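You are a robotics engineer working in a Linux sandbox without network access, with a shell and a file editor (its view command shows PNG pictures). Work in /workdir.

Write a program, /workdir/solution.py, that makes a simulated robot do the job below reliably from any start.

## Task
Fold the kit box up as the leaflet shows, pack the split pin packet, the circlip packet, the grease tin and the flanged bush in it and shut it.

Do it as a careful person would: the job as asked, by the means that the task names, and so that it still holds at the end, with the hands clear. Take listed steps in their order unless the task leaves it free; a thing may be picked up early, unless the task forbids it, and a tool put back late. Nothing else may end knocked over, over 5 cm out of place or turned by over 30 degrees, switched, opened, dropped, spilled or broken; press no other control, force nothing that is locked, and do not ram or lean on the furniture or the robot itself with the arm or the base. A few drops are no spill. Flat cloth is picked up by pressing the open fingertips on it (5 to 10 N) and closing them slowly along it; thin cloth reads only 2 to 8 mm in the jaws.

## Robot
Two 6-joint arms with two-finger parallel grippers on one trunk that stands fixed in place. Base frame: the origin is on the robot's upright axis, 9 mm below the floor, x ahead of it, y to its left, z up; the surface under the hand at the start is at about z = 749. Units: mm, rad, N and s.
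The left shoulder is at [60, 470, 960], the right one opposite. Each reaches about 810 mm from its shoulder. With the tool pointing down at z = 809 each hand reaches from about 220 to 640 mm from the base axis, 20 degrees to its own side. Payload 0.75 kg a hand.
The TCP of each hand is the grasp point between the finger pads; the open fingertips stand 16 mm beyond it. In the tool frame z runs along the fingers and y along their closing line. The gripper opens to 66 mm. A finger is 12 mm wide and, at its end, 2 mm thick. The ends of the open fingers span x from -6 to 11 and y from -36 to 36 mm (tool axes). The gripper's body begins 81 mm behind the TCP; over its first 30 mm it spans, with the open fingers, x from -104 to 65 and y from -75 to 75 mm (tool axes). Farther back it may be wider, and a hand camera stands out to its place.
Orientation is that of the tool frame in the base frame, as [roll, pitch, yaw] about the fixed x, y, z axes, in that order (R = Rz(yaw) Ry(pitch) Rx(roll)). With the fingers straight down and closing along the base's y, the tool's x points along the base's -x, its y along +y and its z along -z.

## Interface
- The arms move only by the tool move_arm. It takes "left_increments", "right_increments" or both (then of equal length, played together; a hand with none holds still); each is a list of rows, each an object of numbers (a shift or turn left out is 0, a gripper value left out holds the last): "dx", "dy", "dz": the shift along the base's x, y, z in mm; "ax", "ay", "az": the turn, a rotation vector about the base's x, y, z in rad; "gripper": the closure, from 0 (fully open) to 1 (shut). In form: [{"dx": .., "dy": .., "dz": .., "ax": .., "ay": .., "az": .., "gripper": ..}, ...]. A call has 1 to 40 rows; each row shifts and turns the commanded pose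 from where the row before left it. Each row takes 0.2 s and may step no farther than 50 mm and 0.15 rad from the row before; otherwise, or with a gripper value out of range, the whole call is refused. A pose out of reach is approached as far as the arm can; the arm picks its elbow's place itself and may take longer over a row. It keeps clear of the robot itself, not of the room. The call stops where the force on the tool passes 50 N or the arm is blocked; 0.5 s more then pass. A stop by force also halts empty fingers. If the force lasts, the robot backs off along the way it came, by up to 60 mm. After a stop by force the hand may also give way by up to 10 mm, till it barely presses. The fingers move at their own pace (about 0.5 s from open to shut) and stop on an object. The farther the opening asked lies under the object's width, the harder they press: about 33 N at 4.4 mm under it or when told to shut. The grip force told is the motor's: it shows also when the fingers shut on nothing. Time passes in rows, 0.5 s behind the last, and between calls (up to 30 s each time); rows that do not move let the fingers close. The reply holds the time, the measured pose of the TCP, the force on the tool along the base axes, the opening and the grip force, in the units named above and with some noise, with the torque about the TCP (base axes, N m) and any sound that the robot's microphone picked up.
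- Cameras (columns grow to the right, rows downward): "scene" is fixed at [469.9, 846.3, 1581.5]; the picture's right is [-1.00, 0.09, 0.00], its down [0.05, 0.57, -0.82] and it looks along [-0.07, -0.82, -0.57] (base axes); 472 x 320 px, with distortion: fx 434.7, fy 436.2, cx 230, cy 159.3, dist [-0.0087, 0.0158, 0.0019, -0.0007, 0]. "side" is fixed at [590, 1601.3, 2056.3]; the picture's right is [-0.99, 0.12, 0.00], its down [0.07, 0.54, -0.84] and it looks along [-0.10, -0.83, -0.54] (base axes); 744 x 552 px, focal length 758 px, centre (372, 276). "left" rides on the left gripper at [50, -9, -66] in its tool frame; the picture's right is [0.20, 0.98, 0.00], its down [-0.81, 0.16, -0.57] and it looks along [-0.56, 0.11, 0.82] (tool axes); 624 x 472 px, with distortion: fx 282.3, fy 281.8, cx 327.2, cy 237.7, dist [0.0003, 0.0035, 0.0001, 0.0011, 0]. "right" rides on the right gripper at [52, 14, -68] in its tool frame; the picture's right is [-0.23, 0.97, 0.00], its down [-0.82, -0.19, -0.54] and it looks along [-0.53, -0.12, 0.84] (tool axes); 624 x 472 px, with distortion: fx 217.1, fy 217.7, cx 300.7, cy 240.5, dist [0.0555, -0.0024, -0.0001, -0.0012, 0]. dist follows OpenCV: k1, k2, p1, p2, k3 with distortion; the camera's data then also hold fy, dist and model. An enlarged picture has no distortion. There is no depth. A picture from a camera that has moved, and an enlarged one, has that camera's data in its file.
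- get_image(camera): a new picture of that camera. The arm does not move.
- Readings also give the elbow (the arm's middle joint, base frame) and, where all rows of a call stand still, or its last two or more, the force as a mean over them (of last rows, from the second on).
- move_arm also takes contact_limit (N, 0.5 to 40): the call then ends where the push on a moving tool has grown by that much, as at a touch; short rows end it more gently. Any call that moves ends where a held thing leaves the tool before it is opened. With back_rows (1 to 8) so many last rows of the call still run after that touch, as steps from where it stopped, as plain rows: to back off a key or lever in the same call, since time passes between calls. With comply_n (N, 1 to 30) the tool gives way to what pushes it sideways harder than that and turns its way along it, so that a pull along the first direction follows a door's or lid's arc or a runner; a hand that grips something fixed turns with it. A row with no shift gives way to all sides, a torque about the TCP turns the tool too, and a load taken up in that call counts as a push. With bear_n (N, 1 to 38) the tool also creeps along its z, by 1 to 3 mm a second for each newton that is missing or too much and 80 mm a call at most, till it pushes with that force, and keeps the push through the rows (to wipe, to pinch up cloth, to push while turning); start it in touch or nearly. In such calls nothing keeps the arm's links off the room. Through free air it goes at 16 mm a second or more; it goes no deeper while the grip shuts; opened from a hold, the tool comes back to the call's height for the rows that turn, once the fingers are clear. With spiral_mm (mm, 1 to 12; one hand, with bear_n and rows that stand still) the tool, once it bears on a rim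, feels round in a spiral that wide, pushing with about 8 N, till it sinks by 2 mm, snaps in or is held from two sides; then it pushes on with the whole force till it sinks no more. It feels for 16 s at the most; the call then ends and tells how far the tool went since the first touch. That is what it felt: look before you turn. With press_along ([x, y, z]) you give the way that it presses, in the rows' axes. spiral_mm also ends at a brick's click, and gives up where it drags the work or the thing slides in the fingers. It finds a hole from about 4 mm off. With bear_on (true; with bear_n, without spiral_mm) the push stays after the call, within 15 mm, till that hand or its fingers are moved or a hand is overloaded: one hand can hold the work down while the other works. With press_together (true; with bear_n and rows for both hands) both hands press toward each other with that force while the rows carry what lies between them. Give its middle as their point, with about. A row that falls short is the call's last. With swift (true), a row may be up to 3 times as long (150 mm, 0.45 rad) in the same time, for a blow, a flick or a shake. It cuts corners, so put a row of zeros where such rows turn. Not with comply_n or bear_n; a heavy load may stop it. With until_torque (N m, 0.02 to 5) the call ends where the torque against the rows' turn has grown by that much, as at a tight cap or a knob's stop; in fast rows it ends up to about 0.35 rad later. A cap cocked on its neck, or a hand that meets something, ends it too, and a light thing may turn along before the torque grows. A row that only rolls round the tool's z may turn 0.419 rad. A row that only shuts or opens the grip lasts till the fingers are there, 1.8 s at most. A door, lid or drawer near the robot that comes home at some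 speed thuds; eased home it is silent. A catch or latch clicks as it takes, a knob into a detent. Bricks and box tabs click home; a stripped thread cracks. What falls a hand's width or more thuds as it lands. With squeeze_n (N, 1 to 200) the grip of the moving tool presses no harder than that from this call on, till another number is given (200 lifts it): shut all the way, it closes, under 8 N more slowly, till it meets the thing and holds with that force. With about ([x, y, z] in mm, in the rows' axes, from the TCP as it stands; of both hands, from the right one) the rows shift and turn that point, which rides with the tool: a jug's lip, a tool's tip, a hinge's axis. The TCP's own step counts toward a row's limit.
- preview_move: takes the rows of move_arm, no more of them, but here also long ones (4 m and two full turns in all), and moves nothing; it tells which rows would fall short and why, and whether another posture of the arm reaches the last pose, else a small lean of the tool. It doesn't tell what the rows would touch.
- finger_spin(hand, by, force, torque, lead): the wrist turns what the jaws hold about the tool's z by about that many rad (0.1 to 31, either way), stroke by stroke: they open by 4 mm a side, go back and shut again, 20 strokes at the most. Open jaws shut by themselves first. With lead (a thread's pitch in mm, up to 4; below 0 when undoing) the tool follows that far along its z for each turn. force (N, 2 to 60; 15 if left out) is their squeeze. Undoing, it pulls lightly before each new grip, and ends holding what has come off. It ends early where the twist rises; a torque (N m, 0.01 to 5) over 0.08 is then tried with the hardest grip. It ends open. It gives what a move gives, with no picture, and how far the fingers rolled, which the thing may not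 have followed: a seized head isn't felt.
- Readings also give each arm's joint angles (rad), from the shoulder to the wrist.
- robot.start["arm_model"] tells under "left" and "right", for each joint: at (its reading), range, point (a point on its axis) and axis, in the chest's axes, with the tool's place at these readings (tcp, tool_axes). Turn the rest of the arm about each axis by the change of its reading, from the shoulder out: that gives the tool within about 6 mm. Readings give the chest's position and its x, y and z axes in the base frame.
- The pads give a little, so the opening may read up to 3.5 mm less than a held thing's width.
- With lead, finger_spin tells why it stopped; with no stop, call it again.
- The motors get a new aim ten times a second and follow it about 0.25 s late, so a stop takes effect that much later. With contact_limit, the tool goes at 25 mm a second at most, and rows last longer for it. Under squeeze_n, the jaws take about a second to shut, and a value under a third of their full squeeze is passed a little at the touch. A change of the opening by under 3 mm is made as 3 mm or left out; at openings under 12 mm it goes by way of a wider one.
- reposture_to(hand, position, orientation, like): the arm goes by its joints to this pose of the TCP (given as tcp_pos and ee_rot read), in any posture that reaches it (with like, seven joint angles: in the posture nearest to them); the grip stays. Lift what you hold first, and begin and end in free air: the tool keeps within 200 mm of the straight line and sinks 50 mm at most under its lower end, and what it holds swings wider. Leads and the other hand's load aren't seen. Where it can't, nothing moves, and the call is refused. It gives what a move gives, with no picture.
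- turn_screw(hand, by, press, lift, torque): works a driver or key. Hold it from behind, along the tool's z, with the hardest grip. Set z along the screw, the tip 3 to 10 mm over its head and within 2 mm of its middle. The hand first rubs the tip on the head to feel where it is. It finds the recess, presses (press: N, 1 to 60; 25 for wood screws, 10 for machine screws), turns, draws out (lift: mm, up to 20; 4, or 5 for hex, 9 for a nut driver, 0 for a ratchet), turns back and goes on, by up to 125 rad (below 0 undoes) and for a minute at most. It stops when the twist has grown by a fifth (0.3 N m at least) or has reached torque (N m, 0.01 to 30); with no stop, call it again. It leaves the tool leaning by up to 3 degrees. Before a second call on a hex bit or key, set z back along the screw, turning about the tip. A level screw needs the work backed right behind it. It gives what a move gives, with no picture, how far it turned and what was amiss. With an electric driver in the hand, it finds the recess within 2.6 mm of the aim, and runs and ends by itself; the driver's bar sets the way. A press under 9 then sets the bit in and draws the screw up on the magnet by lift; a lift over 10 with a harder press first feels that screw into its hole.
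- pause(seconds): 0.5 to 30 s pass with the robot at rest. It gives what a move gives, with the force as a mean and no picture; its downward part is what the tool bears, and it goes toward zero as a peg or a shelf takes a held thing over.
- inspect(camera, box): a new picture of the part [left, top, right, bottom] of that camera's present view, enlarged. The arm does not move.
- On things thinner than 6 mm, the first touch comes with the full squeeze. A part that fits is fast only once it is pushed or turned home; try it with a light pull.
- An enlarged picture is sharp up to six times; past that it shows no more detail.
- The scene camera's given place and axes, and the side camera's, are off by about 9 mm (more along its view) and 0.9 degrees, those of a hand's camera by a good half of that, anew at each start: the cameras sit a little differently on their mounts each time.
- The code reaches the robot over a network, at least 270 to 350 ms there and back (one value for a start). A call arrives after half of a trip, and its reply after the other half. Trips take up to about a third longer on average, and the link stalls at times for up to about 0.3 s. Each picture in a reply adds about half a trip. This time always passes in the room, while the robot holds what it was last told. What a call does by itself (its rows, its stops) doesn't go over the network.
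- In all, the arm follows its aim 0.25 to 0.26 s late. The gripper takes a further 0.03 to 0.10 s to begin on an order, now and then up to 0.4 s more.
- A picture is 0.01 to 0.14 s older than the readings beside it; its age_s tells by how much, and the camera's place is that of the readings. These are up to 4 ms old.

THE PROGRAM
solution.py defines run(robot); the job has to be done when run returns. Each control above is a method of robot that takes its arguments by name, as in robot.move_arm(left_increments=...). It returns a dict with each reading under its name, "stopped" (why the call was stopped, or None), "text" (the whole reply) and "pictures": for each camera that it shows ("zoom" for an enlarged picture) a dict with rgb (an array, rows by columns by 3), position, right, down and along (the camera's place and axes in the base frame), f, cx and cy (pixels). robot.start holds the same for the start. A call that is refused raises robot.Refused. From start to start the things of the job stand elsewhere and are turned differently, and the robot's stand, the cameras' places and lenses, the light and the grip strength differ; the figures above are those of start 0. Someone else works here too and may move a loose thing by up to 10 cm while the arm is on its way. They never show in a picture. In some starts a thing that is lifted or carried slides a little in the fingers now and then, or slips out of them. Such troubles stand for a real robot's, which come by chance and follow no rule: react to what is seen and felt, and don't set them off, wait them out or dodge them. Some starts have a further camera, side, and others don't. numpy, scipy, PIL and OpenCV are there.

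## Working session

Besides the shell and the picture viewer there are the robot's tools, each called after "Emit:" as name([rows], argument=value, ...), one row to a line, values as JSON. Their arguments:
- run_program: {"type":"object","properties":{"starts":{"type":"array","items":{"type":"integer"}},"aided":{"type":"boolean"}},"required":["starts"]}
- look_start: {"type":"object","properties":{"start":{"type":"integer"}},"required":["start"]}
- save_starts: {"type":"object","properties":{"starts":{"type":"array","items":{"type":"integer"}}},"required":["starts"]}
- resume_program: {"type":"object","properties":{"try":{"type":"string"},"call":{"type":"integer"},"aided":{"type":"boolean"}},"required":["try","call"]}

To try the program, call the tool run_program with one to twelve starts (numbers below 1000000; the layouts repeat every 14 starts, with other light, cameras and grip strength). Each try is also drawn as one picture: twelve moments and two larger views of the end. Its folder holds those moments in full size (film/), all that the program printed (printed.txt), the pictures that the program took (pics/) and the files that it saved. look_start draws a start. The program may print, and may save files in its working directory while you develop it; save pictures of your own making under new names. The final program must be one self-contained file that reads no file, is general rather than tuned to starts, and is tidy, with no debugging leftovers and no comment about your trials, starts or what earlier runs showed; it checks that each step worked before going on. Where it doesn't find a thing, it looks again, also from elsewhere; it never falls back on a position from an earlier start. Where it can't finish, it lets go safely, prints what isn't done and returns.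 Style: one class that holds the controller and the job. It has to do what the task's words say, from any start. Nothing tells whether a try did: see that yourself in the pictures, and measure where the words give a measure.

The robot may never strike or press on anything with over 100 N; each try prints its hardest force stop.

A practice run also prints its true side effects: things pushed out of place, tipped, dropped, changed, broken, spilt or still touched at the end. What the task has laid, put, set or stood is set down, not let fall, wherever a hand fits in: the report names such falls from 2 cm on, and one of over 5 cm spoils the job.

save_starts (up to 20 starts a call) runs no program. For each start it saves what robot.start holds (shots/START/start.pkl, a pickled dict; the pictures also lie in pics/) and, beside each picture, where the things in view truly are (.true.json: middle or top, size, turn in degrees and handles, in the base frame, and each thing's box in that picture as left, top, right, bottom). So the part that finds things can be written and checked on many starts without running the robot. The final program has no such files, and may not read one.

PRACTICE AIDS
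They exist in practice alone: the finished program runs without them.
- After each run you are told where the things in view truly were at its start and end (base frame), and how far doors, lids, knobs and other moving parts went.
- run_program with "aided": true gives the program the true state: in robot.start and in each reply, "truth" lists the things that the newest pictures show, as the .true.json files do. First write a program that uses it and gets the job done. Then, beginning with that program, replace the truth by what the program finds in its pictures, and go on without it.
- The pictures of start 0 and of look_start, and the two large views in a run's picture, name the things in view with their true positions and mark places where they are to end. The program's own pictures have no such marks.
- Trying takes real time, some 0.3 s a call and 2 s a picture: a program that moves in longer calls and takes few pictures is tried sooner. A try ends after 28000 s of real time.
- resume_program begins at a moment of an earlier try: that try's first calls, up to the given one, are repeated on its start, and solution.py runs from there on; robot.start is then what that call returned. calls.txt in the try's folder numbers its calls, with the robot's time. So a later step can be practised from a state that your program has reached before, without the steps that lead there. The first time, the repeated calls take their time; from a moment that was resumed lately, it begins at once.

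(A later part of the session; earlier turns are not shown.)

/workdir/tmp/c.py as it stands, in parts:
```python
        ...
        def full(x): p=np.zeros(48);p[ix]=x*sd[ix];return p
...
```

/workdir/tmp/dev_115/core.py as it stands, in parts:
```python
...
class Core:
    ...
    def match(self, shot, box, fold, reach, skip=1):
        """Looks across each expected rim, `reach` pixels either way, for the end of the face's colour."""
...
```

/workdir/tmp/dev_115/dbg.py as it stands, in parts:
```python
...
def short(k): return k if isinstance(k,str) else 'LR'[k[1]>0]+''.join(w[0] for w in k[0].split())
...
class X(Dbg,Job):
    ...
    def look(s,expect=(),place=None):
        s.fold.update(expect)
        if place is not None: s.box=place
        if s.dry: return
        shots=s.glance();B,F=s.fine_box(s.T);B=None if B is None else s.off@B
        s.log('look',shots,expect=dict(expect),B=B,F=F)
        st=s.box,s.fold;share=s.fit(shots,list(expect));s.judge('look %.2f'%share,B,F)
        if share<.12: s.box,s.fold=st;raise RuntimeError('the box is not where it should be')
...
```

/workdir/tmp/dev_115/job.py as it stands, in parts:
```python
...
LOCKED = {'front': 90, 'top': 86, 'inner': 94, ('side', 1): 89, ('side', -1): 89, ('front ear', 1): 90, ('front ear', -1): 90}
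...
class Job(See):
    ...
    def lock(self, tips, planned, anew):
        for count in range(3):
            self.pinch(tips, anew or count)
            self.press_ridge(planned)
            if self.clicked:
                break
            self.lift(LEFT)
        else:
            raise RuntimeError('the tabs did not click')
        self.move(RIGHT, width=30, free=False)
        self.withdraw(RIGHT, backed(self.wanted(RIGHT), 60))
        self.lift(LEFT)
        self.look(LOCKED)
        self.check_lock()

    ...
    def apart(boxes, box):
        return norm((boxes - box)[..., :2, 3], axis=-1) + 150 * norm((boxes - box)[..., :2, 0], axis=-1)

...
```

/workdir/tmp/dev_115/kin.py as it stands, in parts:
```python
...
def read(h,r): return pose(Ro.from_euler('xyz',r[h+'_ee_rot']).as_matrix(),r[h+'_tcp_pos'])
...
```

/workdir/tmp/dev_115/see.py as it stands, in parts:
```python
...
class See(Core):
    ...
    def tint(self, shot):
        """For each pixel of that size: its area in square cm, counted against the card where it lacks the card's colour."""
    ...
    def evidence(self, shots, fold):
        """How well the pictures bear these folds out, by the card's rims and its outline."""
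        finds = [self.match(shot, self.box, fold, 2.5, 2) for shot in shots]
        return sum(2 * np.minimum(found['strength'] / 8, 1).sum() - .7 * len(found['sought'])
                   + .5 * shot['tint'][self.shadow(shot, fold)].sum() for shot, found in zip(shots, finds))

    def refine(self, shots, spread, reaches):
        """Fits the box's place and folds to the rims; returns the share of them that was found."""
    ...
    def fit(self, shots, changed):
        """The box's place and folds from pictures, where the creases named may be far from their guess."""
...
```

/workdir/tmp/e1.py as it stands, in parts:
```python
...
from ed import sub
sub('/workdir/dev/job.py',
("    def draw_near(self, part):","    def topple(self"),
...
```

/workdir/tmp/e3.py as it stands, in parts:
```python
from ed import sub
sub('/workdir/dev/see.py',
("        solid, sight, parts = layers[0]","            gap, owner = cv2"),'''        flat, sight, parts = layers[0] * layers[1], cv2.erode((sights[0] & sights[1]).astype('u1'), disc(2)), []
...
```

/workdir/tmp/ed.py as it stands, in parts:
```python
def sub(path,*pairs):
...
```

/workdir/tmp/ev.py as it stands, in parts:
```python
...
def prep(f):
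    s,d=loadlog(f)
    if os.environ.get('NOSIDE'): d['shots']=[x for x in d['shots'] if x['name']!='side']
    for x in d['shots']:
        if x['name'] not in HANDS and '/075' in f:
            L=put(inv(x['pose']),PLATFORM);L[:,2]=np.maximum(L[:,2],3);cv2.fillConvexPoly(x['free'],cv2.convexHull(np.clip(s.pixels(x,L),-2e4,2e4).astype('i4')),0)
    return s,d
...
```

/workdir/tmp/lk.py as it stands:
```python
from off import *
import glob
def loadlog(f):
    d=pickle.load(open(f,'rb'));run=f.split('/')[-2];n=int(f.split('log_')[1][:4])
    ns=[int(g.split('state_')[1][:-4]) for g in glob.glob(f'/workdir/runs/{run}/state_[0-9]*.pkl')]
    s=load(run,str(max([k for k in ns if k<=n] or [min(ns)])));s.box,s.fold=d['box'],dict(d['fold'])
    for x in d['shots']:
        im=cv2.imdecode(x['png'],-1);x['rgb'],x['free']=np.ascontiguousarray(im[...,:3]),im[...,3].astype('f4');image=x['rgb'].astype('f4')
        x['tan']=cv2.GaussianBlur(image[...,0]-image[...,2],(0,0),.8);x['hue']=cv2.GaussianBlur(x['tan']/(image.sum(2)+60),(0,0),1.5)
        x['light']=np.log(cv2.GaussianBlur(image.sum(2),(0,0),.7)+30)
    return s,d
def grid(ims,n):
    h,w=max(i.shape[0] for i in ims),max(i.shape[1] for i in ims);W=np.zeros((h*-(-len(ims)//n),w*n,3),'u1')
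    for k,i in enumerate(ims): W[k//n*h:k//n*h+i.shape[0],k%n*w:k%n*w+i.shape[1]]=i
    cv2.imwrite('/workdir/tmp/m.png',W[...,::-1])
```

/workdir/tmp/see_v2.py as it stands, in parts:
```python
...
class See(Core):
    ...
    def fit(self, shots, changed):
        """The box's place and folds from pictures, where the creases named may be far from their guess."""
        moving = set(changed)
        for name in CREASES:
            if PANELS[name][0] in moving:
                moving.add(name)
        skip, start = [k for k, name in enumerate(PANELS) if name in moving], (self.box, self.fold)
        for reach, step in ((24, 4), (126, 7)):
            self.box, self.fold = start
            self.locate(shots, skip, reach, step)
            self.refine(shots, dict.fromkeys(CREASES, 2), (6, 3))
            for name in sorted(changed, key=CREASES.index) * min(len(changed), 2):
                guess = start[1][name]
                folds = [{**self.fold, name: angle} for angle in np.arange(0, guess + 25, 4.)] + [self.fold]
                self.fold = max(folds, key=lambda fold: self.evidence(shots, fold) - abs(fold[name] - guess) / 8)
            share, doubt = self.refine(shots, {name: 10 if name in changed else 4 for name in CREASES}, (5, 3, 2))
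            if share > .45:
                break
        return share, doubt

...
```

```bash
cd /workdir; grep -n "def " dev/see.py; sed -n '/def shadow/,/def find_leaflet/p' dev/see.py | head -150; sed -n 1,30p dev/see.py
```

```text
14:def border(half, step):
22:def disc(radius):
26:def outlines(mask):
33:    def find_leaflet(self, shots):
47:    def find_tray(self, shots, about, reach, taken=()):
57:    def stand_out(self, shot, ground, zones, height):
75:    def find_parts(self, shot, ground, zones):
97:    def relief(self, shots, grid):
107:    def find_heaped(self, shots, part):
127:    def locate(self, shots, skip, reach, step):
141:    def shadow(self, shot, fold):
149:    def tint(self, shot):
158:    def evidence(self, shots, fold):
164:    def refine(self, shots, spread, reaches):
169:        def errors(x):
184:    def fit(self, shots, changed):
215:    def refit(self, shots):
237:    def glance(self):
245:    def look(self, expect=(), place=None):
    def shadow(self, shot, fold):
        """The card's outline in a picture of a quarter of the size."""
        mask, view = np.zeros(shot['free'][::4, ::4].shape, 'u1'), inv(shot['pose']) @ self.box
        spots = self.pixels(shot, put(view, self.folded(self.frames(fold), *CORNERS)))
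        for ring in np.clip(4 * spots, -1e5, 1e5).astype('i4').reshape(len(PANELS), -1, 2):
            cv2.fillConvexPoly(mask, cv2.convexHull(ring), 1, shift=4)
        return mask > 0

    def tint(self, shot):
        """For each pixel of that size: its area in square cm, counted against the card where it lacks the card's colour."""
        hue, free, inside = shot['hue'][::4, ::4], shot['free'][::4, ::4] > .99, self.shadow(shot, self.fold)
        if min((free & inside).sum(), (free & ~inside).sum()) < 200:
            return 0 * hue
        card, ground = np.percentile(hue[free & inside], 60), np.percentile(hue[free & ~inside], 40)
        area = (.4 * norm(shot['pose'][:3, 3] - put(self.box, (0, 0, 25))) / shot['f']) ** 2
        return free * min(area, .2) * np.clip((4 * hue - 2 * card - 2 * ground) / max(card - ground, .06), -1, 1)

    def evidence(self, shots, fold):
        """How well the pictures bear these folds out, by the card's rims and its outline."""
        finds = [self.match(shot, self.box, fold, 2.5, 2) for shot in shots]
        return sum(2 * np.minimum(found['strength'] / 8, 1).sum() - .7 * len(found['sought'])
                   + .5 * shot['tint'][self.shadow(shot, fold)].sum() for shot, found in zip(shots, finds))

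    def refine(self, shots, spread, reaches):
        """Fits the box's place and folds to the rims; returns the share of them that was found."""
        box, fold = self.box, np.array([self.fold[name] for name in CREASES])
        scale = np.r_[.05, 8, 8, [spread[name] for name in CREASES], [1.2] * 3 * len(shots)]

        def errors(x):
            y = x * scale
            self.box, self.fold = box @ pose(rz(y[0]), (*y[1:3], 0)), dict(zip(CREASES, fold + y[3:3 + len(fold)]))
            frames = self.frames(self.fold)
            parts = [self.misses(shot, found, pose(place=slip) @ inv(shot['pose']) @ self.box, frames)
                     for shot, found, slip in zip(shots, finds, y[3 + len(fold):].reshape(-1, 3))]
            gaps = np.concatenate(parts) / reach * 3
            return np.r_[np.sign(gaps) * np.sqrt(np.log1p(gaps ** 2)) * .7, x]
        x = np.zeros(len(scale))
        for reach in reaches:
            finds = [self.match(shot, self.box, self.fold, reach) for shot in shots]
            x = least_squares(errors, x, max_nfev=8).x
            rest = errors(x)[:-len(x)]
        return (np.abs(rest) < .8).sum() / (sum(len(found['sought']) for found in finds) + 30)

    def fit(self, shots, changed):
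        """The box's place and folds from pictures, where the creases named may be far from their guess."""
        moving = set(changed)
        for name in CREASES:
            if PANELS[name][0] in moving:
                moving.add(name)
        skip, start, fits = [k for k, name in enumerate(PANELS) if name in moving], (self.box, self.fold), []
        for reach, step in ((24, 4), (126, 7)):
            self.box, self.fold = start
            self.locate(shots, skip, reach, step)
            self.refine(shots, dict.fromkeys(CREASES, .5), (6, 3))
            for shot in shots:
                shot['tint'] = self.tint(shot)
            for name in sorted(changed, key=CREASES.index) + [name for name in CREASES if name not in self.fast]:
                guess, rate = start[1][name], .12 if name in changed else .3
                most = min(guess + 25.5, 97 if name in ('back', 'lid') else 180)
                angles = {self.fold[name], self.peak.get(name, 0), *np.arange(min(guess, 0), most, 5 if name in changed else 8.)}
                self.fold = max(({**self.fold, name: angle} for angle in angles),
                                key=lambda fold: self.evidence(shots, fold) - rate * min(abs(fold[name] - guess), 30)
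                                - 4 * (name not in changed and fold[name] != self.fold[name]))
            loose = [name for name in CREASES if name in changed or abs(self.fold[name] - start[1][name]) > 3]
            share = self.refine(shots, {name: 8 if name in loose else 1 for name in CREASES}, (5, 3, 2))
            fits.append((share, self.box, self.fold))
            if share > .35:
                break
        share, self.box, self.fold = fits[-1 if share > fits[0][0] + .05 else 0]
        self.fold = {name: start[1][name] if name in self.fast else angle * (angle > 3.5 or start[1][name] < 0)
                     for name, angle in self.fold.items()}
        self.peak = {**self.peak, **{name: self.fold[name] for name in changed if self.fold[name] > 60}}
        return share

    def refit(self, shots):
        """As fit, for a box that may have sprung into any of its usual shapes."""
        start, fits = (self.box, self.fold), []
        for moved in (False, True):
            self.box, self.fold = start
            for shot in shots:
                shot['tint'] = self.tint(shot)
            if moved:
                self.fit(shots, ())
            for names, shapes in SHAPES.items():
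                if names[0] not in self.fast:
                    self.fold = max([self.fold] + [{**self.fold, **dict(zip(names, shape))} for shape in shapes],
                                    key=lambda fold: self.evidence(shots, fold))
                    share = self.fit(shots, names)
            fits.append((share, self.box, self.fold))
            if share > .5:
                break
        share, self.box, self.fold = max(fits, key=lambda fit: fit[0])
        if share < .15:
            self.box, self.fold = start
            raise RuntimeError('the box is not to be made out')

    def glance(self):
        middle = put(self.box, (0, 50, 25))
        shots = [self.shoot(camera, middle, 240) for camera in self.fixed]
        for hand in HANDS:
            if not shots or unit(put(inv(self.tip(hand) @ inv(TIP) @ self.mount[hand]), middle))[2] > .3 and norm((self.tip(hand)[:3, 3] - middle)[:2]) < 330:
                shots.append(self.shoot(hand))
        return shots

    def look(self, expect=(), place=None):
        """Brings the box's place and folds up to date, from what is expected and what the cameras show."""
        self.fold.update(expect)
        self.box = self.box if place is None else place
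        start = self.box, self.fold
        if not self.dry and self.fit(self.glance(), list(expect)) < .12:
            self.box, self.fold = start
            raise RuntimeError('the box is not where it should be')
from core import *

TRAY = np.array([93.0, 112.0, 13.0])                   # half its sides along the rim, and the rim's height
TRAY_FLOOR, PART_HEIGHT, FLANGE = 3.5, 17.5, 5.5
LEAFLET = np.array([210.0, 155.0, 265.0])              # half its width, and its top edge from its foot
SHAPES = {('front', 'top', 'inner'): ((0, 0, 0), (0, 30, 8), (25, 45, 10), (52, 50, 15), (52, 60, 50), (52, 45, 105), (90, 86, 94)),
          ('back', 'lid', 'flap'): ((0, 0, 0), (0, 0, 45), (20, 10, 48), (40, 6, 48), (40, 25, 55), (5, 25, 55), (48, 43, 55),
                                    (69, 47, 55), (86, 60, 55), (86, 79, 92), (89, 91, 86))}
GRID = lattice([(-240, 240), (-240, 240), (0, 0)], 1).reshape(481, 481, 3)
CORNERS = (np.repeat(range(len(PANELS)), 12),
           np.concatenate([np.c_[np.resize(panel[3], (12, 2)), [CARD / 2] * 12] for panel in PANELS.values()]))


def border(half, step):
    """Points round a rectangle, and the way out at each."""
    rows = [(side * half[k] * way + along * np.cross(way, EZ), side * way)
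            for k, way in enumerate((EX, EY)) for side in (1, -1)
            for along in np.linspace(6 - half[1 - k], half[1 - k] - 6, int(2 * half[1 - k] / step))]
    return np.array(rows).transpose(1, 0, 2)


def disc(radius):
    return cv2.getStructuringElement(cv2.MORPH_ELLIPSE, (2 * radius + 1,) * 2)


def outlines(mask):
    return cv2.findContours(mask, cv2.RETR_EXTERNAL, cv2.CHAIN_APPROX_NONE)[0]


class See(Core):
```

```bash
cd /workdir; sed -n '/STEP 17/,$p' runs/115_start286/full.txt | cut -c1-170 | head -24; grep -A12 "left hand has no hold" runs/115_start268/full.txt | cut -c1-200;  grep "scan" runs/115_start268/full.txt | cut -c1-400
```

```text
STEP 17 shut the lid t=1761 call 862
   move to [ 338. -188.] -130 [-99, (2, 8)]
   choose r (('side', -1), -40, 1, 0)  18
[868] carried: box[-16 12 0] y-7 t0 | r [-122.7 -14.4 30.4] e[ 1.9 -13.1 0.9] F[ 7 -3 4] w2 g21
[873] look 0.49: box[0 0 0] y0 t0
   move to [ 338. -188.] -130 [-99, (2, 8)]
   choose r (('side', -1), 0, -1, 0)  18
[879] carried: box[-1 1 3] y0 t1 | r [-104.6 0.3 30.5] e[ 4.2 -13.1 1. ] F[14 -3 10] w2 g21
[884] look 0.55: box[1 0 0] y0 t0
   move to [ 338. -188.] -130 [-99, (2, 8)]
   choose r (('side', -1), 0, -1, 0)  18
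[891] carried: box[0 0 0] y0 t0 | r [-102.5 -0.2 29.1] e[ 4.4 -13.4 -0.4] F[ 9 -4 4] w2 g19
[896] look 0.50: box[1 0 0] y0 t0
   move to [ 338. -188.] -130 [-99, (2, 8)]
   choose r (('side', -1), 0, -1, 0)  18
[902] carried: box[0 0 1] y0 t0 | r [-102.9 1.1 30.1] e[ 3.6 -12.1 0.6] F[11 -3 5] w2 g22
[907] look 0.50: box[0 0 0] y0 t0
   choose l ((-55, -63, 53), 55, 20, 90) wrist 11
   choose r (75, 30, 10, 0)  18
[916] lid: box[0 0 0] y0 t0 lid=53 | r [ 73.3 -11.8 116.8] e[-1.7 -1.9 -1.6] F[0 1 2] w0 g25 | l [-54.7 -54.4 49.2] e[-0.2 -1.4 -3.6] F[-1 -1 14] w0 g4
[922] look 0.48: box[0 0 0] y0 t0
   choose l (-60, 40, 0) wrist 17
[929] tuck: box[0 0 0] y0 t0 Rbe=90 flap=54 lid=56 | l [-61.2 -42.7 131.2] e[-1.2 -0.2 -2.3] F[0 1 2] w45 g0
   choose r (1,)  18
pack part 4 of 4: the left hand has no hold
[635] look 0.56: box[1 0 0] y0 t0
   choose r (0, 0)  18
[650] review: box[ 1 -1 0] y0 t0
STEP 16 pack part 4 of 4 t=1387 call 650
   choose l (0, 60)  18
   scan 0.95 [(array([485., 159.]), array([39., 64.]), False, 'tray')]
   move to [ 326. -104.] -150 [5, (1, 6)]
   choose r (('side', -1), 0, 1, 0)  18
[664] carried: box[ -5 -11 0] y0 t0 | r [-107.3 -11.2 30.9] e[-1.3 1.5 1.4] F[ 5 2 -2] w2 g18
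[669] look 0.44: box[2 0 0] y-0 t0
   choose l (0, 0, 0, 0)  18
   choose l ((3, 0), 174.0, 0, 20) platform 7
   scan 0.86 [(array([413., 117.]), array([40., 43.]), True, 'tray'), (array([486., 225.]), array([45., 46.]), True, 'tray'), (array([502.,  93.]), array([44., 52.]), False, 'tray'), (array([544., 151.]), array([39., 64.]), False, 'tray')]
   scan 0.95 [(array([485., 159.]), array([39., 64.]), False, 'tray')]
```

```bash
cd /workdir/tmp; cat rf.py; python - <<'E'
import glob,re
for f in sorted(glob.glob('/workdir/runs/*/full.txt')):
    top={};out=[]
    for l in open(f):
        if not l.startswith('['): continue
        for k,v in re.findall(r' ([LR](?:fe|be|s|w))=(-?\d+)',l):
            v=int(v)
            if top.get(k,0)>125 and v<66: out.append(f'{l.split("]")[0][1:]}:{k}={v}')
            top[k]=max(top.get(k,0),v)
    if out: print(f.split('/')[-2],out[:8])
E
```

```text
from ev import *
import time
def one(f):
    s,d=prep(f);t=time.time()
    if 'review' in f:
        try: See.refit(s,d['shots']);sh=s.refine(d['shots'],dict.fromkeys(CREASES,.5),(2,))
        except RuntimeError: sh=-1
    else: sh=s.fit(d['shots'],list(d['expect']))
    e=None if d['B'] is None else s.apart(d['B'],s.box)
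    return f.split('runs/')[1][:-4]+' %.2f e%.0f t%.0f '%(sh,e or 0,time.time()-t)+' '.join(f"{short(k)} {s.fold[k]:.0f}/{v:.0f}" for k,v in d['F'].items() if abs(s.fold[k]-v)>6 and k not in s.fast)
if __name__=='__main__':
    with Pool(2) as p: print(*p.map(one,sys.argv[1:],1),sep='\n')
081_start167 ['767:Rfe=64', '770:Rfe=31', '771:Rfe=25', '781:Rfe=46', '825:Rfe=64', '833:Rfe=55', '877:Rfe=62', '916:Rfe=65']
083_start161 ['397:Lfe=64', '397:Ls=39', '398:Lfe=58', '398:Ls=23', '414:Lfe=64', '414:Ls=43', '446:Lfe=60', '453:Lfe=64']
083_start167 ['500:Ls=55', '501:Ls=44', '502:Ls=39', '503:Ls=34', '519:Ls=54']
083_start175 ['385:Lfe=34', '385:Ls=24', '401:Lfe=54', '401:Ls=44', '429:Lfe=52', '430:Lfe=50', '437:Lfe=54', '437:Ls=60']
083_start189 ['337:Ls=32', '346:Ls=50']
084_start161 ['511:Ls=64', '511:Rs=65', '535:Ls=64', '536:Rs=63']
084_start167 ['417:Ls=64', '417:Rs=64', '418:Ls=60', '418:Rs=60', '427:Ls=57', '427:Rs=57', '432:Ls=55', '432:Rs=55']
084_start171 ['390:Rbe=39', '395:Rbe=60', '415:Ls=65']
084_start180 ['456:Rbe=57', '461:Rbe=64']
084_start193 ['468:Ls=60', '468:Rs=60', '472:Ls=40', '472:Rs=40', '475:Ls=57', '475:Rs=57', '497:Ls=59', '497:Rs=59']
```

```bash
cd /workdir/tmp; cat ev.py | head -30; cat > ec.py <<'E'
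from ev import *
def one(f):
    s,d=prep(f);o=[]
    if d['B'] is None: return o
    s.box=d['B'];s.fold.update(d['F']);S=d['shots']
    s.refine(S,dict.fromkeys(CREASES,.5),(6,3))
    for x in S: x['tint']=s.tint(x)
    for k,v in d['F'].items():
        if isinstance(k,tuple) and v>70:
            e={a:s.evidence(S,{**s.fold,k:a}) for a in (0,8,16,24,32,40,48,55,60,v)}
            o.append((f.split('runs/')[1][:-4],short(k),max(e[a] for a in e if a<50)-e[v],max(e[55],e[60])-e[v],e[55]-e[v]))
    return o
if __name__=='__main__':
    with Pool(2) as p: R=sum(p.map(one,sys.argv[1:],4),[])
    print(len(R),np.percentile([r[2] for r in R],(10,50,90,97,99,100)),np.percentile([r[3] for r in R],(10,50,90,97,99,100)))
    for r in sorted(R,key=lambda r:-max(r[2:4]))[:25]: print(r[0],r[1],'%.0f %.0f'%r[2:4])
E
timeout 570 python ec.py ../runs/115_start*/log_0[0-3]*_look.pkl
```

```text
import os;os.environ['OMP_NUM_THREADS']=os.environ['OPENBLAS_NUM_THREADS']='1'
from lk import *
from multiprocessing import Pool
cv2.setNumThreads(1)
def prep(f):
    s,d=loadlog(f)
    if os.environ.get('NOSIDE'): d['shots']=[x for x in d['shots'] if x['name']!='side']
    for x in d['shots']:
        if x['name'] not in HANDS and '/075' in f:
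            L=put(inv(x['pose']),PLATFORM);L[:,2]=np.maximum(L[:,2],3);cv2.fillConvexPoly(x['free'],cv2.convexHull(np.clip(s.pixels(x,L),-2e4,2e4).astype('i4')),0)
    return s,d
def one(f):
    s,d=prep(f);t=time.time();g=dict(s.fold);share,doubt=s.fit(d['shots'],list(d['expect']));t=time.time()-t
    e=None if d['B'] is None else s.apart(d['B'],s.box)
    return f,share,e,{k:(s.fold[k],v,g[k],k in d['expect'],doubt[k]) for k,v in d['F'].items()},t
if __name__=='__main__':
    fs=sys.argv[1:];LIM=float(os.environ.get('LIM',6))
    with Pool(2) as p: R=p.map(one,fs,1)
    n=0
    for f,share,e,F,t in R:
        bad=[f"{short(k)}{'*'*c} {a:.0f}/{v:.0f}(g{g:.0f})" for k,(a,v,g,c,db) in F.items() if abs(a-v)>LIM];n+=len(bad)
        if bad or (e or 0)>3: print(f.split('start')[1].replace('/log_',' ')[:-9],'%.2f'%share,'e%.0f'%(e or 0),*bad)
    print('bad',n,'of',sum(len(r[3]) for r in R),'time %.1f'%np.mean([r[4] for r in R]),'share',np.percentile([r[1] for r in R],[5,50]).round(2),'pose',np.percentile([r[2] for r in R if r[2]],[50,90]))
525 [-121.33  -30.02   -7.51   -0.07    0.91    2.8 ] [-103.72  -27.07   -6.58    0.      1.8     3.4 ]
115_start270/log_0307_look Rbe 2 3
115_start285/log_0364_look Rfe 3 2
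115_start274/log_0263_look Rbe 1 3
115_start285/log_0219_look Rfe -2 2
115_start285/log_0332_look Rfe 2 2
115_start270/log_0241_look Rbe -0 2
115_start275/log_0329_look Lbe 1 -1
115_start266/log_0349_look Rfe 1 1
115_start275/log_0329_look Ls -18 1
115_start285/log_0206_look Rfe 1 0
115_start276/log_0303_look Lbe 0 -4
115_start276/log_0316_look Rfe -6 0
115_start270/log_0320_look Rbe 0 -5
115_start274/log_0306_look Rbe 0 -1
115_start270/log_0320_look Rfe -6 0
115_start268/log_0272_look Rfe 0 -4
115_start270/log_0212_look Rbe 0 0
115_start274/log_0215_look Rbe 0 0
115_start274/log_0263_look Rfe 0 0
115_start275/log_0205_look Rbe 0 0
115_start276/log_0213_look Rfe -1 0
115_start285/log_0193_look Rbe 0 0
115_start275/log_0329_look Rfe -9 -0
115_start270/log_0337_look Rfe -8 -0
115_start285/log_0396_look Rfe -3 -1
```

```bash
cd /workdir/tmp; python - <<'E'
import glob,re,collections
C=collections.defaultdict(list)
for f in sorted(glob.glob('/workdir/runs/*/full.txt')):
    if int(f.split('/')[-2][:3])<81: continue
    L=open(f).read().splitlines();ang=None;step=''
    for i,l in enumerate(L):
        if l.startswith('STEP'): step=' '.join(l.split()[4:6])
        m=re.match(r'\s+choose r \((-?1), (-?\d+), (-?\d+), (10|5|0)\)',l)
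        if m and ('side' in step or 'wing' in step or 'wall' in step):
            nx=[x for x in L[i+1:i+5] if not x.startswith('  ')]
            if not nx or not('pinched' in nx[0] or 'stopped' in nx[0]): continue
            a=re.findall(r' (?:[LR][sw]|flap)=(\d+)',L[i-1]);ok='pinched' in nx[0] and ' w0 ' not in nx[0]
            C[step.split()[-1],int(m[4])].append(ok)
            if not ok: print(f.split('/')[-2],step,m.groups(),a,nx[0][:110])
for k,v in sorted(C.items()): print(k,sum(v),len(v))
E
```

```text
081_start161 front wall ('1', '70', '0', '0') [] lock the front wall: a move was stopped in row 14 (right hand): the force on the tool passed its limit at 51 N
082_start195 right wing ('-1', '0', '0', '10') ['22'] fold the right wing: a move was stopped in row 2 (right hand): the force on the tool passed its limit at 50 N
083_start163 right side ('-1', '-45', '-10', '5') [] [465] pinched: box[-883 -179 -740] y-106 t0 | r [103.7 -46.1 34.6] e[-0.1 -1.1 1. ] F[ 1 0 -3] w0 g20
085_start195 right wing ('-1', '0', '0', '10') ['22'] fold the right wing: a move was stopped in row 1 (right hand): the force on the tool passed its limit at 50 N
094_start221 right side ('1', '0', '0', '0') ['18'] fold the right side: a move was stopped in row 1 (right hand): the force on the tool passed its limit at 50 N
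114_start286 left side ('1', '20', '-20', '0') [] [90] pinched: box[1 0 0] y0 t0 Ls=19 | r [-100.1 19.5 35.5] e[ 0.9 -0.5 -3.6] F[-4 0 -3] w0 g26
114_start286 left side ('1', '20', '-20', '5') [] [121] pinched: box[1 0 0] y0 t0 | r [-103.8 19.5 36.6] e[ 0.3 -0.5 -0.8] F[-5 1 -1] w0 g26
115_start266 right side ('1', '0', '0', '0') ['18'] fold the right side: a move was stopped in row 3 (right hand): the force on the tool passed its limit at 50 N
('side', 0) 95 98
('side', 5) 61 63
('side', 10) 162 162
('wall', 0) 0 1
('wall', 10) 93 93
('wing', 0) 84 84
('wing', 5) 27 27
('wing', 10) 41 43
```

```bash
cd /workdir/tmp; sed -n 30,33p ../dev/see.py; python - <<'E'
from ed import sub
sub('/workdir/dev/see.py',
"""        for reach, step in ((24, 4), (126, 7)):
""","""        self.creased = {*self.creased, *(name for name in changed if isinstance(name, tuple) and self.fold[name] > 70)}

        def doubt(name, angle):
            rate, leap = (.12, 0) if name in changed else (.3, 4)
            return (rate * min(abs(angle - start[1][name]), 30) + leap * (angle != self.fold[name])
                    + 8 * (name in self.creased and angle < 68))
        for reach, step in ((24, 4), (126, 7)):
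""",
"""                guess, rate = start[1][name], .12 if name in changed else .3
""","""                guess = start[1][name]
""",
"""key=lambda fold: self.evidence(shots, fold) - rate * min(abs(fold[name] - guess), 30)
                                - 4 * (name not in changed and fold[name] != self.fold[name]))""",
"""key=lambda fold: self.evidence(shots, fold) - doubt(name, fold[name]))""")
E
cat lk.py | head -20
```

```text
class See(Core):
    fast, peak = (), {}

    def find_leaflet(self, shots):
from off import *
import glob
def loadlog(f):
    d=pickle.load(open(f,'rb'));run=f.split('/')[-2];n=int(f.split('log_')[1][:4])
    ns=[int(g.split('state_')[1][:-4]) for g in glob.glob(f'/workdir/runs/{run}/state_[0-9]*.pkl')]
    s=load(run,str(max([k for k in ns if k<=n] or [min(ns)])));s.box,s.fold=d['box'],dict(d['fold'])
    for x in d['shots']:
        im=cv2.imdecode(x['png'],-1);x['rgb'],x['free']=np.ascontiguousarray(im[...,:3]),im[...,3].astype('f4');image=x['rgb'].astype('f4')
        x['tan']=cv2.GaussianBlur(image[...,0]-image[...,2],(0,0),.8);x['hue']=cv2.GaussianBlur(x['tan']/(image.sum(2)+60),(0,0),1.5)
        x['light']=np.log(cv2.GaussianBlur(image.sum(2),(0,0),.7)+30)
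    return s,d
def grid(ims,n):
    h,w=max(i.shape[0] for i in ims),max(i.shape[1] for i in ims);W=np.zeros((h*-(-len(ims)//n),w*n,3),'u1')
    for k,i in enumerate(ims): W[k//n*h:k//n*h+i.shape[0],k%n*w:k%n*w+i.shape[1]]=i
    cv2.imwrite('/workdir/tmp/m.png',W[...,::-1])
```

```bash
cd /workdir/tmp; sed -i 's/    fast, peak = (), {}/    fast, creased, peak = (), (), {}/' ../dev/see.py; python rf.py ../runs/115_start285/log_0206_look.pkl ../runs/115_start275/log_0348_look.pkl ../runs/115_start275/log_0329_look.pkl; sed -n '/STEP 9/,/STEP 5/p' ../runs/115_start275/full.txt | cut -c1-190
```

```text
115_start285/log_0206_look 0.58 e2 t1 
115_start275/log_0348_look 0.28 e14 t8 back 6/-0
115_start275/log_0329_look 0.19 e13 t10 Rs 79/89 front 69/90 inner 50/114 top 15/66 back 9/2
STEP 9 lock the front wall t=649 call 284
  short 0.0
   choose r (1, 70, 10, 0) wrist 14
   choose l (-85, 40, 10, -10, -15) limits 10
   choose r ((20, 10), 15, 90, 180)  18
[295] look 0.73: box[ 0 -1 0] y-0 t0
[300] front: box[ 0 -1 0] y-0 t0 front=26 top=52 | l [-78.9 -98.9 61.6] e[-0.3 -0.3 -1.6] F[-1 -2 -4] w66 g1 | r [20. 9.6 4.9] e[0.5 0.4 0.6] F[ 4 8 30] w66 g0
[301] front: box[ 0 -1 0] y-0 t0 Lfe=100 Ls=82 Rfe=102 Rs=82 front=92 inner=9 top=56 | l [-80.9 -36.1 86. ] e[-1.5 -2.4 4.6] F[ -1 -19 14] w66 g0 | r [19.8 10. 4.7] e[0.3 0.8 0.4] F[ 4 8 26]
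[302] front: box[ 0 -1 0] y-0 t0 Lfe=96 Rfe=98 front=89 inner=7 top=62 | l [-80.4 -39.3 85.5] e[ 0.5 -2.2 -0.5] F[0 4 8] w64 g0 | r [19.8 9.7 4.8] e[0.2 0.6 0.5] F[ 3 7 32] w66 g0
[308] look 0.67 BAD inner -0/7 BAD Lfe 78/96 BAD top 72/64 BAD Rfe 80/98: box[0 0 0] y0 t0
[308] front: box[0 0 0] y0 t0 | l [-79.1 -39.9 85.4] e[ 0.8 -2.4 -0.6] F[ 0 4 10] w64 g0
   choose r (1, 70, 10, 0) thing 12
[314] hook: box[-2 0 0] y1 t0 Ls=89 Rs=90 front=91 inner=11 top=87 | r [ 71.8 -60. 45. ] e[ 1.8 0.3 -1.6] F[ 0 -1 6] w56 g0 | l [-80.7 -42.4 79.6] e[-0.9 -4.8 -6.4] F[0 0 1] w66 g0
[315] hook: box[0 4 0] y1 t0 Lfe=92 Rfe=91 top=96 | r [ 72.9 -48.7 41.6] e[ 2.9 1.7 -2.8] F[-2 -3 3] w40 g0
[319] look 0.61 BAD Rfe 80/91 BAD Rs 81/90 BAD top 82/96 BAD inner 26/10: box[0 0 0] y0 t0
  short 3.5
  slip stop 14
[321] hook: box[-1 2 0] y-1 t0 Lfe=90 inner=54 | r [ 70.2 -57.4 14.1] e[ 0.2 -1.3 -0.3] F[ 0 -1 7] w35 g2
[324] hook: box[-14 10 25] y0 t14 back=4 inner=111 top=69 | r [ 67. -60.2 15.7] e[-3. 6.3 1.2] F[1 3 8] w11 g33
[325] hook: box[-11 4 19] y0 t11 Rfe=90 back=2 inner=114 top=66 | r [ 70.1 -64.3 14.4] e[0.1 0.2 0.9] F[2 0 7] w8 g33
[329] look 0.19 BADPOSE [-5.6 5.9] -2.0 BAD Rs 79/89 BAD front 69/90 BAD inner 50/114 BAD top 15/66 BAD back 9/2: box[ 3 -6 19] y1 t11
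   choose l ((-55, -63.5, 54), 50, -10, -90) wrist 10
[336] ridge: box[ 3 -7 1] y2 t0 inner=104 top=76 | l [-52.2 -51.4 48.9] e[-1.5 -2.3 -2.4] F[-1 -6 12] w0 g10 | r [ 85.9 -73.1 11.7] e[ 0.8 -0.1 -1.8] F[ 1 0 -2] w9 g7
  SOUND 338 heard: click, click
[338] ridge: box[ 3 -7 0] y2 t0 inner=100 top=80 | l [-51.9 -51.8 47.9] e[-1.1 -2.6 -3.4] F[ 0 -1 20] w0 g10 | r [ 86.1 -73.1 10.2] e[ 1. -0.1 -3.3] F[-2 -1 -2] w9 g8
[338] ridge: box[ 3 -7 0] y2 t0 | l [-51.9 -51.8 47.9] e[-1.1 -2.6 -3.4] F[ 0 -1 20] w0 g10 | r [ 86.1 -73.1 10.2] e[ 1. -0.1 -3.3] F[-2 -1 -2] w9 g8
[340] ridge: box[ 4 -7 0] y2 t0 inner=91 top=88 | l [-51.7 -51.5 47.1] e[-1. -2.4 -4.2] F[-1 1 20] w0 g10 | r [ 86. -73.1 10.5] e[ 0.9 -0. -3. ] F[-1 1 0] w14 g0
[348] look 0.29 BADPOSE [ 0.4 -8.4] 2.3 BAD Lfe 72/90 BAD inner 39/89 BAD Rbe 72/79 BAD Lbe 21/79 BAD back 6/-0: box[0 8 0] y-3 t0 back=-0 inner=89 top=90
STEP 5 fold the left back ear t=782 call 348
```

```bash
cd /workdir/tmp; python - <<'E'
from ev import *
s,d=prep('../runs/115_start275/log_0348_look.pkl');s.fold.update(back=0,lid=0);print(s.fit(d['shots'],list(d['expect'])),s.apart(d['B'],s.box))
from ed import sub
sub('/workdir/dev/job.py',"""        self.look(LOCKED)
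""","""        self.fold.update(back=0, lid=0)
        self.look(LOCKED)
""")
E
cat ../solution.py
```

```text
0.5984162895927602 0.4855433243626353
import sys,os;sys.path[:0]=['/workdir/dev']
from dbg import *
@guarded
def run(robot):
    s=X(Spy(robot));s.most=7;n=int(os.getcwd().split('start')[-1])
    if n%4==1: s.fixed.pop('side',0)
    s.survey(); s.anchor()
    s.go()
```

Emit:
run_program(starts=[293,294,295,296,297,298,299,300,301,302,303,305], aided=true)

```text
start 293: the program ran to its end; ended at 1598 s after 708 calls; force stops 0; side effects: none; picture: runs/116_start293/film.png
truly, at the start (base frame, mm): kit box middle [362.0, -285.0, 732.0], turned -101.0 degrees; split pin packet middle [444.0, 26.0, 744.0], turned -66.0 degrees; kit box inside top [364.0, -285.0, 733.0], turned -101.0 degrees; circlip packet middle [462.0, -73.0, 743.0], turned 149.0 degrees; grease tin middle [371.0, 33.0, 743.0], turned -152.0 degrees; flanged bush middle [349.0, -57.0, 743.0], turned -143.0 degrees; kit box back wall middle [457.0, -304.0, 732.0], turned to -0.0 degrees (shut 90.0, open 0.0); kit box right back ear middle [431.0, -427.0, 732.0], turned to 0.0 degrees (shut 90.0, open 0.0); kit box right side middle [337.0, -408.0, 732.0], turned to 0.0 degrees (shut 90.0, open 0.0); kit box lid middle [546.0, -322.0, 732.0], turned to 0.0 degrees (shut 90.0, open 0.0); kit box right lid wing middle [526.0, -436.0, 732.0], turned to 0.0 degrees (shut 90.0, open 0.0); service kit tray middle [405.0, -4.0, 737.0], turned -95.0 degrees; kit box left back ear middle [481.0, -180.0, 732.0], turned to 0.0 degrees (shut 90.0, open 0.0); kit box front wall middle [268.0, -265.0, 732.0], turned to -0.0 degrees (shut 90.0, open 0.0); kit box left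 side middle [387.0, -161.0, 732.0], turned to 0.0 degrees (shut 90.0, open 0.0); kit box right front ear middle [242.0, -389.0, 732.0], turned to -0.0 degrees (shut 90.0, open 0.0)
truly, at the end (base frame, mm): kit box middle [328.0, -235.0, 732.0], turned -127.0 degrees; split pin packet middle [355.0, -190.0, 743.0], turned -36.0 degrees; kit box inside top [329.0, -236.0, 733.0], turned -127.0 degrees; circlip packet middle [290.0, -276.0, 742.0], turned -37.0 degrees; grease tin middle [352.0, -256.0, 742.0], turned 100.0 degrees; flanged bush middle [304.0, -220.0, 742.0], turned -25.0 degrees; kit box right back ear middle [338.0, -335.0, 756.0], turned to 89.4 degrees (shut 90.0, open 0.0); kit box lid middle [333.0, -239.0, 781.0], turned to 92.1 degrees (shut 90.0, open 0.0); kit box right lid wing middle [275.0, -313.0, 763.0], turned to 98.4 degrees (shut 90.0, open 0.0); kit box right side middle [267.0, -316.0, 756.0], turned to 89.2 degrees (shut 90.0, open 0.0); kit box back wall middle [386.0, -278.0, 756.0], turned to 87.4 degrees (shut 90.0, open 0.0); kit box wall top middle [273.0, -194.0, 781.0], turned to 89.7 degrees (shut 90.0, open 0.0); kit box left back ear middle [427.0, -216.0, 756.0], turned to 89.4 degrees (shut 90.0, open 0.0); kit box lid flap middle [279.0, -199.0, 761.0], turned to 87.5 degrees (shut 90.0, open 0.0); kit box inner wall middle [276.0, -196.0, 757.0], turned to 89.5 degrees (shut 90.0, open 0.0); kit box front wall middle [270.0, -192.0, 756.0], turned to 89.4 degrees (shut 90.0, open 0.0)
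truly, parts that move: kit box back wall turns from 90 (shut) to 0 (open) degrees: -0 at the start, -0.6 to 90.5 on the way, 87.4 at the end; kit box right back ear turns from 90 (shut) to 0 (open) degrees: 0 at the start, -18.4 to 137.4 on the way, 89.4 at the end; kit box right side turns from 90 (shut) to 0 (open) degrees: 0 at the start, 0 to 144.4 on the way, 89.2 at the end; kit box lid turns from 90 (shut) to 0 (open) degrees: 0 at the start, -0.8 to 92.1 on the way, 92.1 at the end; kit box right lid wing turns from 90 (shut) to 0 (open) degrees: 0 at the start, 0 to 172 on the way, 98.4 at the end; kit box left back ear turns from 90 (shut) to 0 (open) degrees: 0 at the start, -12.7 to 138.2 on the way, 89.4 at the end; kit box front wall turns from 90 (shut) to 0 (open) degrees: -0 at the start, -0.4 to 91.6 on the way, 89.4 at the end; kit box left side turns from 90 (shut) to 0 (open) degrees: 0 at the start, 0 to 142 on the way, 89.2 at the end
DONE {'Rbe': 89, 'lid': 92, 'Rw': 98, 'Rs': 89, 'back': 87, 'top': 90, 'Rfe': 90, 'Lbe': 89, 'flap': 88, 'inner': 90}

start 294: the program ran to its end; ended at 1729 s after 779 calls; force stops 0; side effects: none; picture: runs/116_start294/film.png
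truly, at the start (base frame, mm): kit box middle [269.0, -138.0, 750.0], turned -136.0 degrees; split pin packet middle [563.0, -13.0, 761.0], turned -57.0 degrees; kit box inside top [270.0, -139.0, 752.0], turned -136.0 degrees; circlip packet middle [510.0, -68.0, 761.0], turned -140.0 degrees; grease tin middle [493.0, 52.0, 761.0], turned -48.0 degrees; flanged bush middle [419.0, 29.0, 762.0], turned 90.0 degrees; kit box back wall middle [336.0, -207.0, 750.0], turned to -0.0 degrees (shut 90.0, open 0.0); kit box left back ear middle [426.0, -120.0, 750.0], turned to 0.0 degrees (shut 90.0, open 0.0); kit box lid middle [399.0, -273.0, 750.0], turned to 0.0 degrees (shut 90.0, open 0.0); kit box left lid wing middle [484.0, -195.0, 750.0], turned to 0.0 degrees (shut 90.0, open 0.0); kit box left front ear middle [292.0, 20.0, 750.0], turned to -0.0 degrees (shut 90.0, open 0.0); kit box left side middle [360.0, -51.0, 750.0], turned to 0.0 degrees (shut 90.0, open 0.0); kit box right back ear middle [244.0, -294.0, 750.0], turned to 0.0 degrees (shut 90.0, open 0.0); kit box lid flap middle [458.0, -336.0, 750.0], turned to 0.0 degrees (shut 90.0, open 0.0); kit box right lid wing middle [317.0, -355.0, 750.0], turned to 0.0 degrees (shut 90.0, open 0.0); kit box wall top middle [183.0, -48.0, 750.0], turned to -0.0 degrees (shut 90.0, open 0.0)
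truly, at the end (base frame, mm): kit box middle [304.0, -126.0, 750.0], turned -157.0 degrees; split pin packet middle [255.0, -158.0, 760.0], turned -76.0 degrees; kit box inside top [304.0, -127.0, 752.0], turned -157.0 degrees; circlip packet middle [352.0, -110.0, 760.0], turned -73.0 degrees; grease tin middle [293.0, -108.0, 760.0], turned 4.0 degrees; flanged bush middle [315.0, -160.0, 761.0], turned -54.0 degrees; kit box right back ear middle [262.0, -217.0, 775.0], turned to 89.4 degrees (shut 90.0, open 0.0); kit box back wall middle [332.0, -193.0, 775.0], turned to 87.5 degrees (shut 90.0, open 0.0); kit box leaflet middle [433.0, -644.0, 881.0], turned -149.0 degrees; kit box left back ear middle [399.0, -160.0, 775.0], turned to 89.4 degrees (shut 90.0, open 0.0); kit box lid middle [306.0, -132.0, 798.0], turned to 93.1 degrees (shut 90.0, open 0.0); kit box right lid wing middle [219.0, -166.0, 780.0], turned to 99.6 degrees (shut 90.0, open 0.0); kit box right side middle [210.0, -165.0, 775.0], turned to 89.4 degrees (shut 90.0, open 0.0); kit box left lid wing middle [392.0, -93.0, 780.0], turned to 101.0 degrees (shut 90.0, open 0.0); kit box left side middle [398.0, -86.0, 775.0], turned to 89.4 degrees (shut 90.0, open 0.0); kit box wall top middle [277.0, -62.0, 799.0], turned to 91.3 degrees (shut 90.0, open 0.0)
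truly, parts that move: kit box back wall turns from 90 (shut) to 0 (open) degrees: -0 at the start, -1.2 to 90.5 on the way, 87.5 at the end; kit box left back ear turns from 90 (shut) to 0 (open) degrees: 0 at the start, -23.2 to 136.9 on the way, 89.4 at the end; kit box lid turns from 90 (shut) to 0 (open) degrees: 0 at the start, -0.9 to 93.1 on the way, 93.1 at the end; kit box left lid wing turns from 90 (shut) to 0 (open) degrees: 0 at the start, 0 to 172 on the way, 101 at the end; kit box left front ear turns from 90 (shut) to 0 (open) degrees: -0 at the start, -22.9 to 134.3 on the way, 89.6 at the end; kit box left side turns from 90 (shut) to 0 (open) degrees: 0 at the start, 0 to 146.3 on the way, 89.4 at the end; kit box right back ear turns from 90 (shut) to 0 (open) degrees: 0 at the start, -17.4 to 138.2 on the way, 89.4 at the end; kit box lid flap turns from 90 (shut) to 0 (open) degrees: 0 at the start, -0.2 to 101.7 on the way, 86.6 at the end
DONE {'Rbe': 89, 'back': 88, 'Lbe': 89, 'lid': 93, 'Rw': 100, 'Rs': 89, 'Lw': 101, 'Ls': 89, 'top': 91}

start 295: the program ran to its end; ended at 1574 s after 734 calls; force stops 0; side effects: none; picture: runs/116_start295/film.png
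truly, at the start (base frame, mm): kit box middle [300.0, -205.0, 748.0], turned -140.0 degrees; split pin packet middle [506.0, 13.0, 759.0], turned 25.0 degrees; kit box inside top [301.0, -207.0, 749.0], turned -140.0 degrees; circlip packet middle [454.0, -49.0, 759.0], turned 122.0 degrees; grease tin middle [459.0, 66.0, 759.0], turned -58.0 degrees; flanged bush middle [370.0, 21.0, 758.0], turned 106.0 degrees; kit box lid middle [420.0, -349.0, 748.0], turned to 0.0 degrees (shut 90.0, open 0.0); kit box back wall middle [362.0, -279.0, 748.0], turned to -0.0 degrees (shut 90.0, open 0.0); kit box left lid wing middle [511.0, -277.0, 748.0], turned to 0.0 degrees (shut 90.0, open 0.0); kit box right lid wing middle [334.0, -425.0, 748.0], turned to 0.0 degrees (shut 90.0, open 0.0); kit box lid flap middle [476.0, -415.0, 748.0], turned to 0.0 degrees (shut 90.0, open 0.0); kit box left back ear middle [458.0, -198.0, 748.0], turned to 0.0 degrees (shut 90.0, open 0.0); kit box right back ear middle [265.0, -360.0, 748.0], turned to 0.0 degrees (shut 90.0, open 0.0); kit box left front ear middle [334.0, -50.0, 748.0], turned to -0.0 degrees (shut 90.0, open 0.0); service kit tray middle [453.0, 21.0, 753.0], turned -146.0 degrees; kit box left side middle [397.0, -124.0, 748.0], turned to 0.0 degrees (shut 90.0, open 0.0)
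truly, at the end (base frame, mm): kit box middle [311.0, -205.0, 748.0], turned -145.0 degrees; split pin packet middle [271.0, -242.0, 758.0], turned 131.0 degrees; kit box inside top [312.0, -206.0, 749.0], turned -145.0 degrees; circlip packet middle [364.0, -186.0, 759.0], turned 124.0 degrees; grease tin middle [297.0, -189.0, 758.0], turned 31.0 degrees; flanged bush middle [330.0, -233.0, 758.0], turned 17.0 degrees; kit box right back ear middle [290.0, -303.0, 773.0], turned to 89.4 degrees (shut 90.0, open 0.0); kit box back wall middle [353.0, -264.0, 772.0], turned to 87.4 degrees (shut 90.0, open 0.0); kit box lid middle [315.0, -210.0, 797.0], turned to 92.0 degrees (shut 90.0, open 0.0); kit box right lid wing middle [236.0, -262.0, 779.0], turned to 99.0 degrees (shut 90.0, open 0.0); kit box right side middle [228.0, -263.0, 772.0], turned to 89.2 degrees (shut 90.0, open 0.0); kit box left back ear middle [411.0, -218.0, 773.0], turned to 89.4 degrees (shut 90.0, open 0.0); kit box wall top middle [272.0, -148.0, 797.0], turned to 87.4 degrees (shut 90.0, open 0.0); kit box left lid wing middle [391.0, -154.0, 779.0], turned to 98.9 degrees (shut 90.0, open 0.0); kit box lid flap middle [277.0, -155.0, 778.0], turned to 87.6 degrees (shut 90.0, open 0.0); kit box right front ear middle [213.0, -190.0, 773.0], turned to 89.6 degrees (shut 90.0, open 0.0)
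truly, parts that move: kit box lid turns from 90 (shut) to 0 (open) degrees: 0 at the start, -0.9 to 92 on the way, 92 at the end; kit box back wall turns from 90 (shut) to 0 (open) degrees: -0 at the start, -0.4 to 90.5 on the way, 87.4 at the end; kit box left lid wing turns from 90 (shut) to 0 (open) degrees: 0 at the start, 0 to 172 on the way, 98.9 at the end; kit box right lid wing turns from 90 (shut) to 0 (open) degrees: 0 at the start, 0 to 172 on the way, 99 at the end; kit box lid flap turns from 90 (shut) to 0 (open) degrees: 0 at the start, 0 to 98.5 on the way, 87.6 at the end; kit box left back ear turns from 90 (shut) to 0 (open) degrees: 0 at the start, -17.9 to 138.2 on the way, 89.4 at the end; kit box right back ear turns from 90 (shut) to 0 (open) degrees: 0 at the start, -24 to 137.4 on the way, 89.4 at the end; kit box left front ear turns from 90 (shut) to 0 (open) degrees: -0 at the start, -17.6 to 136.8 on the way, 89.6 at the end
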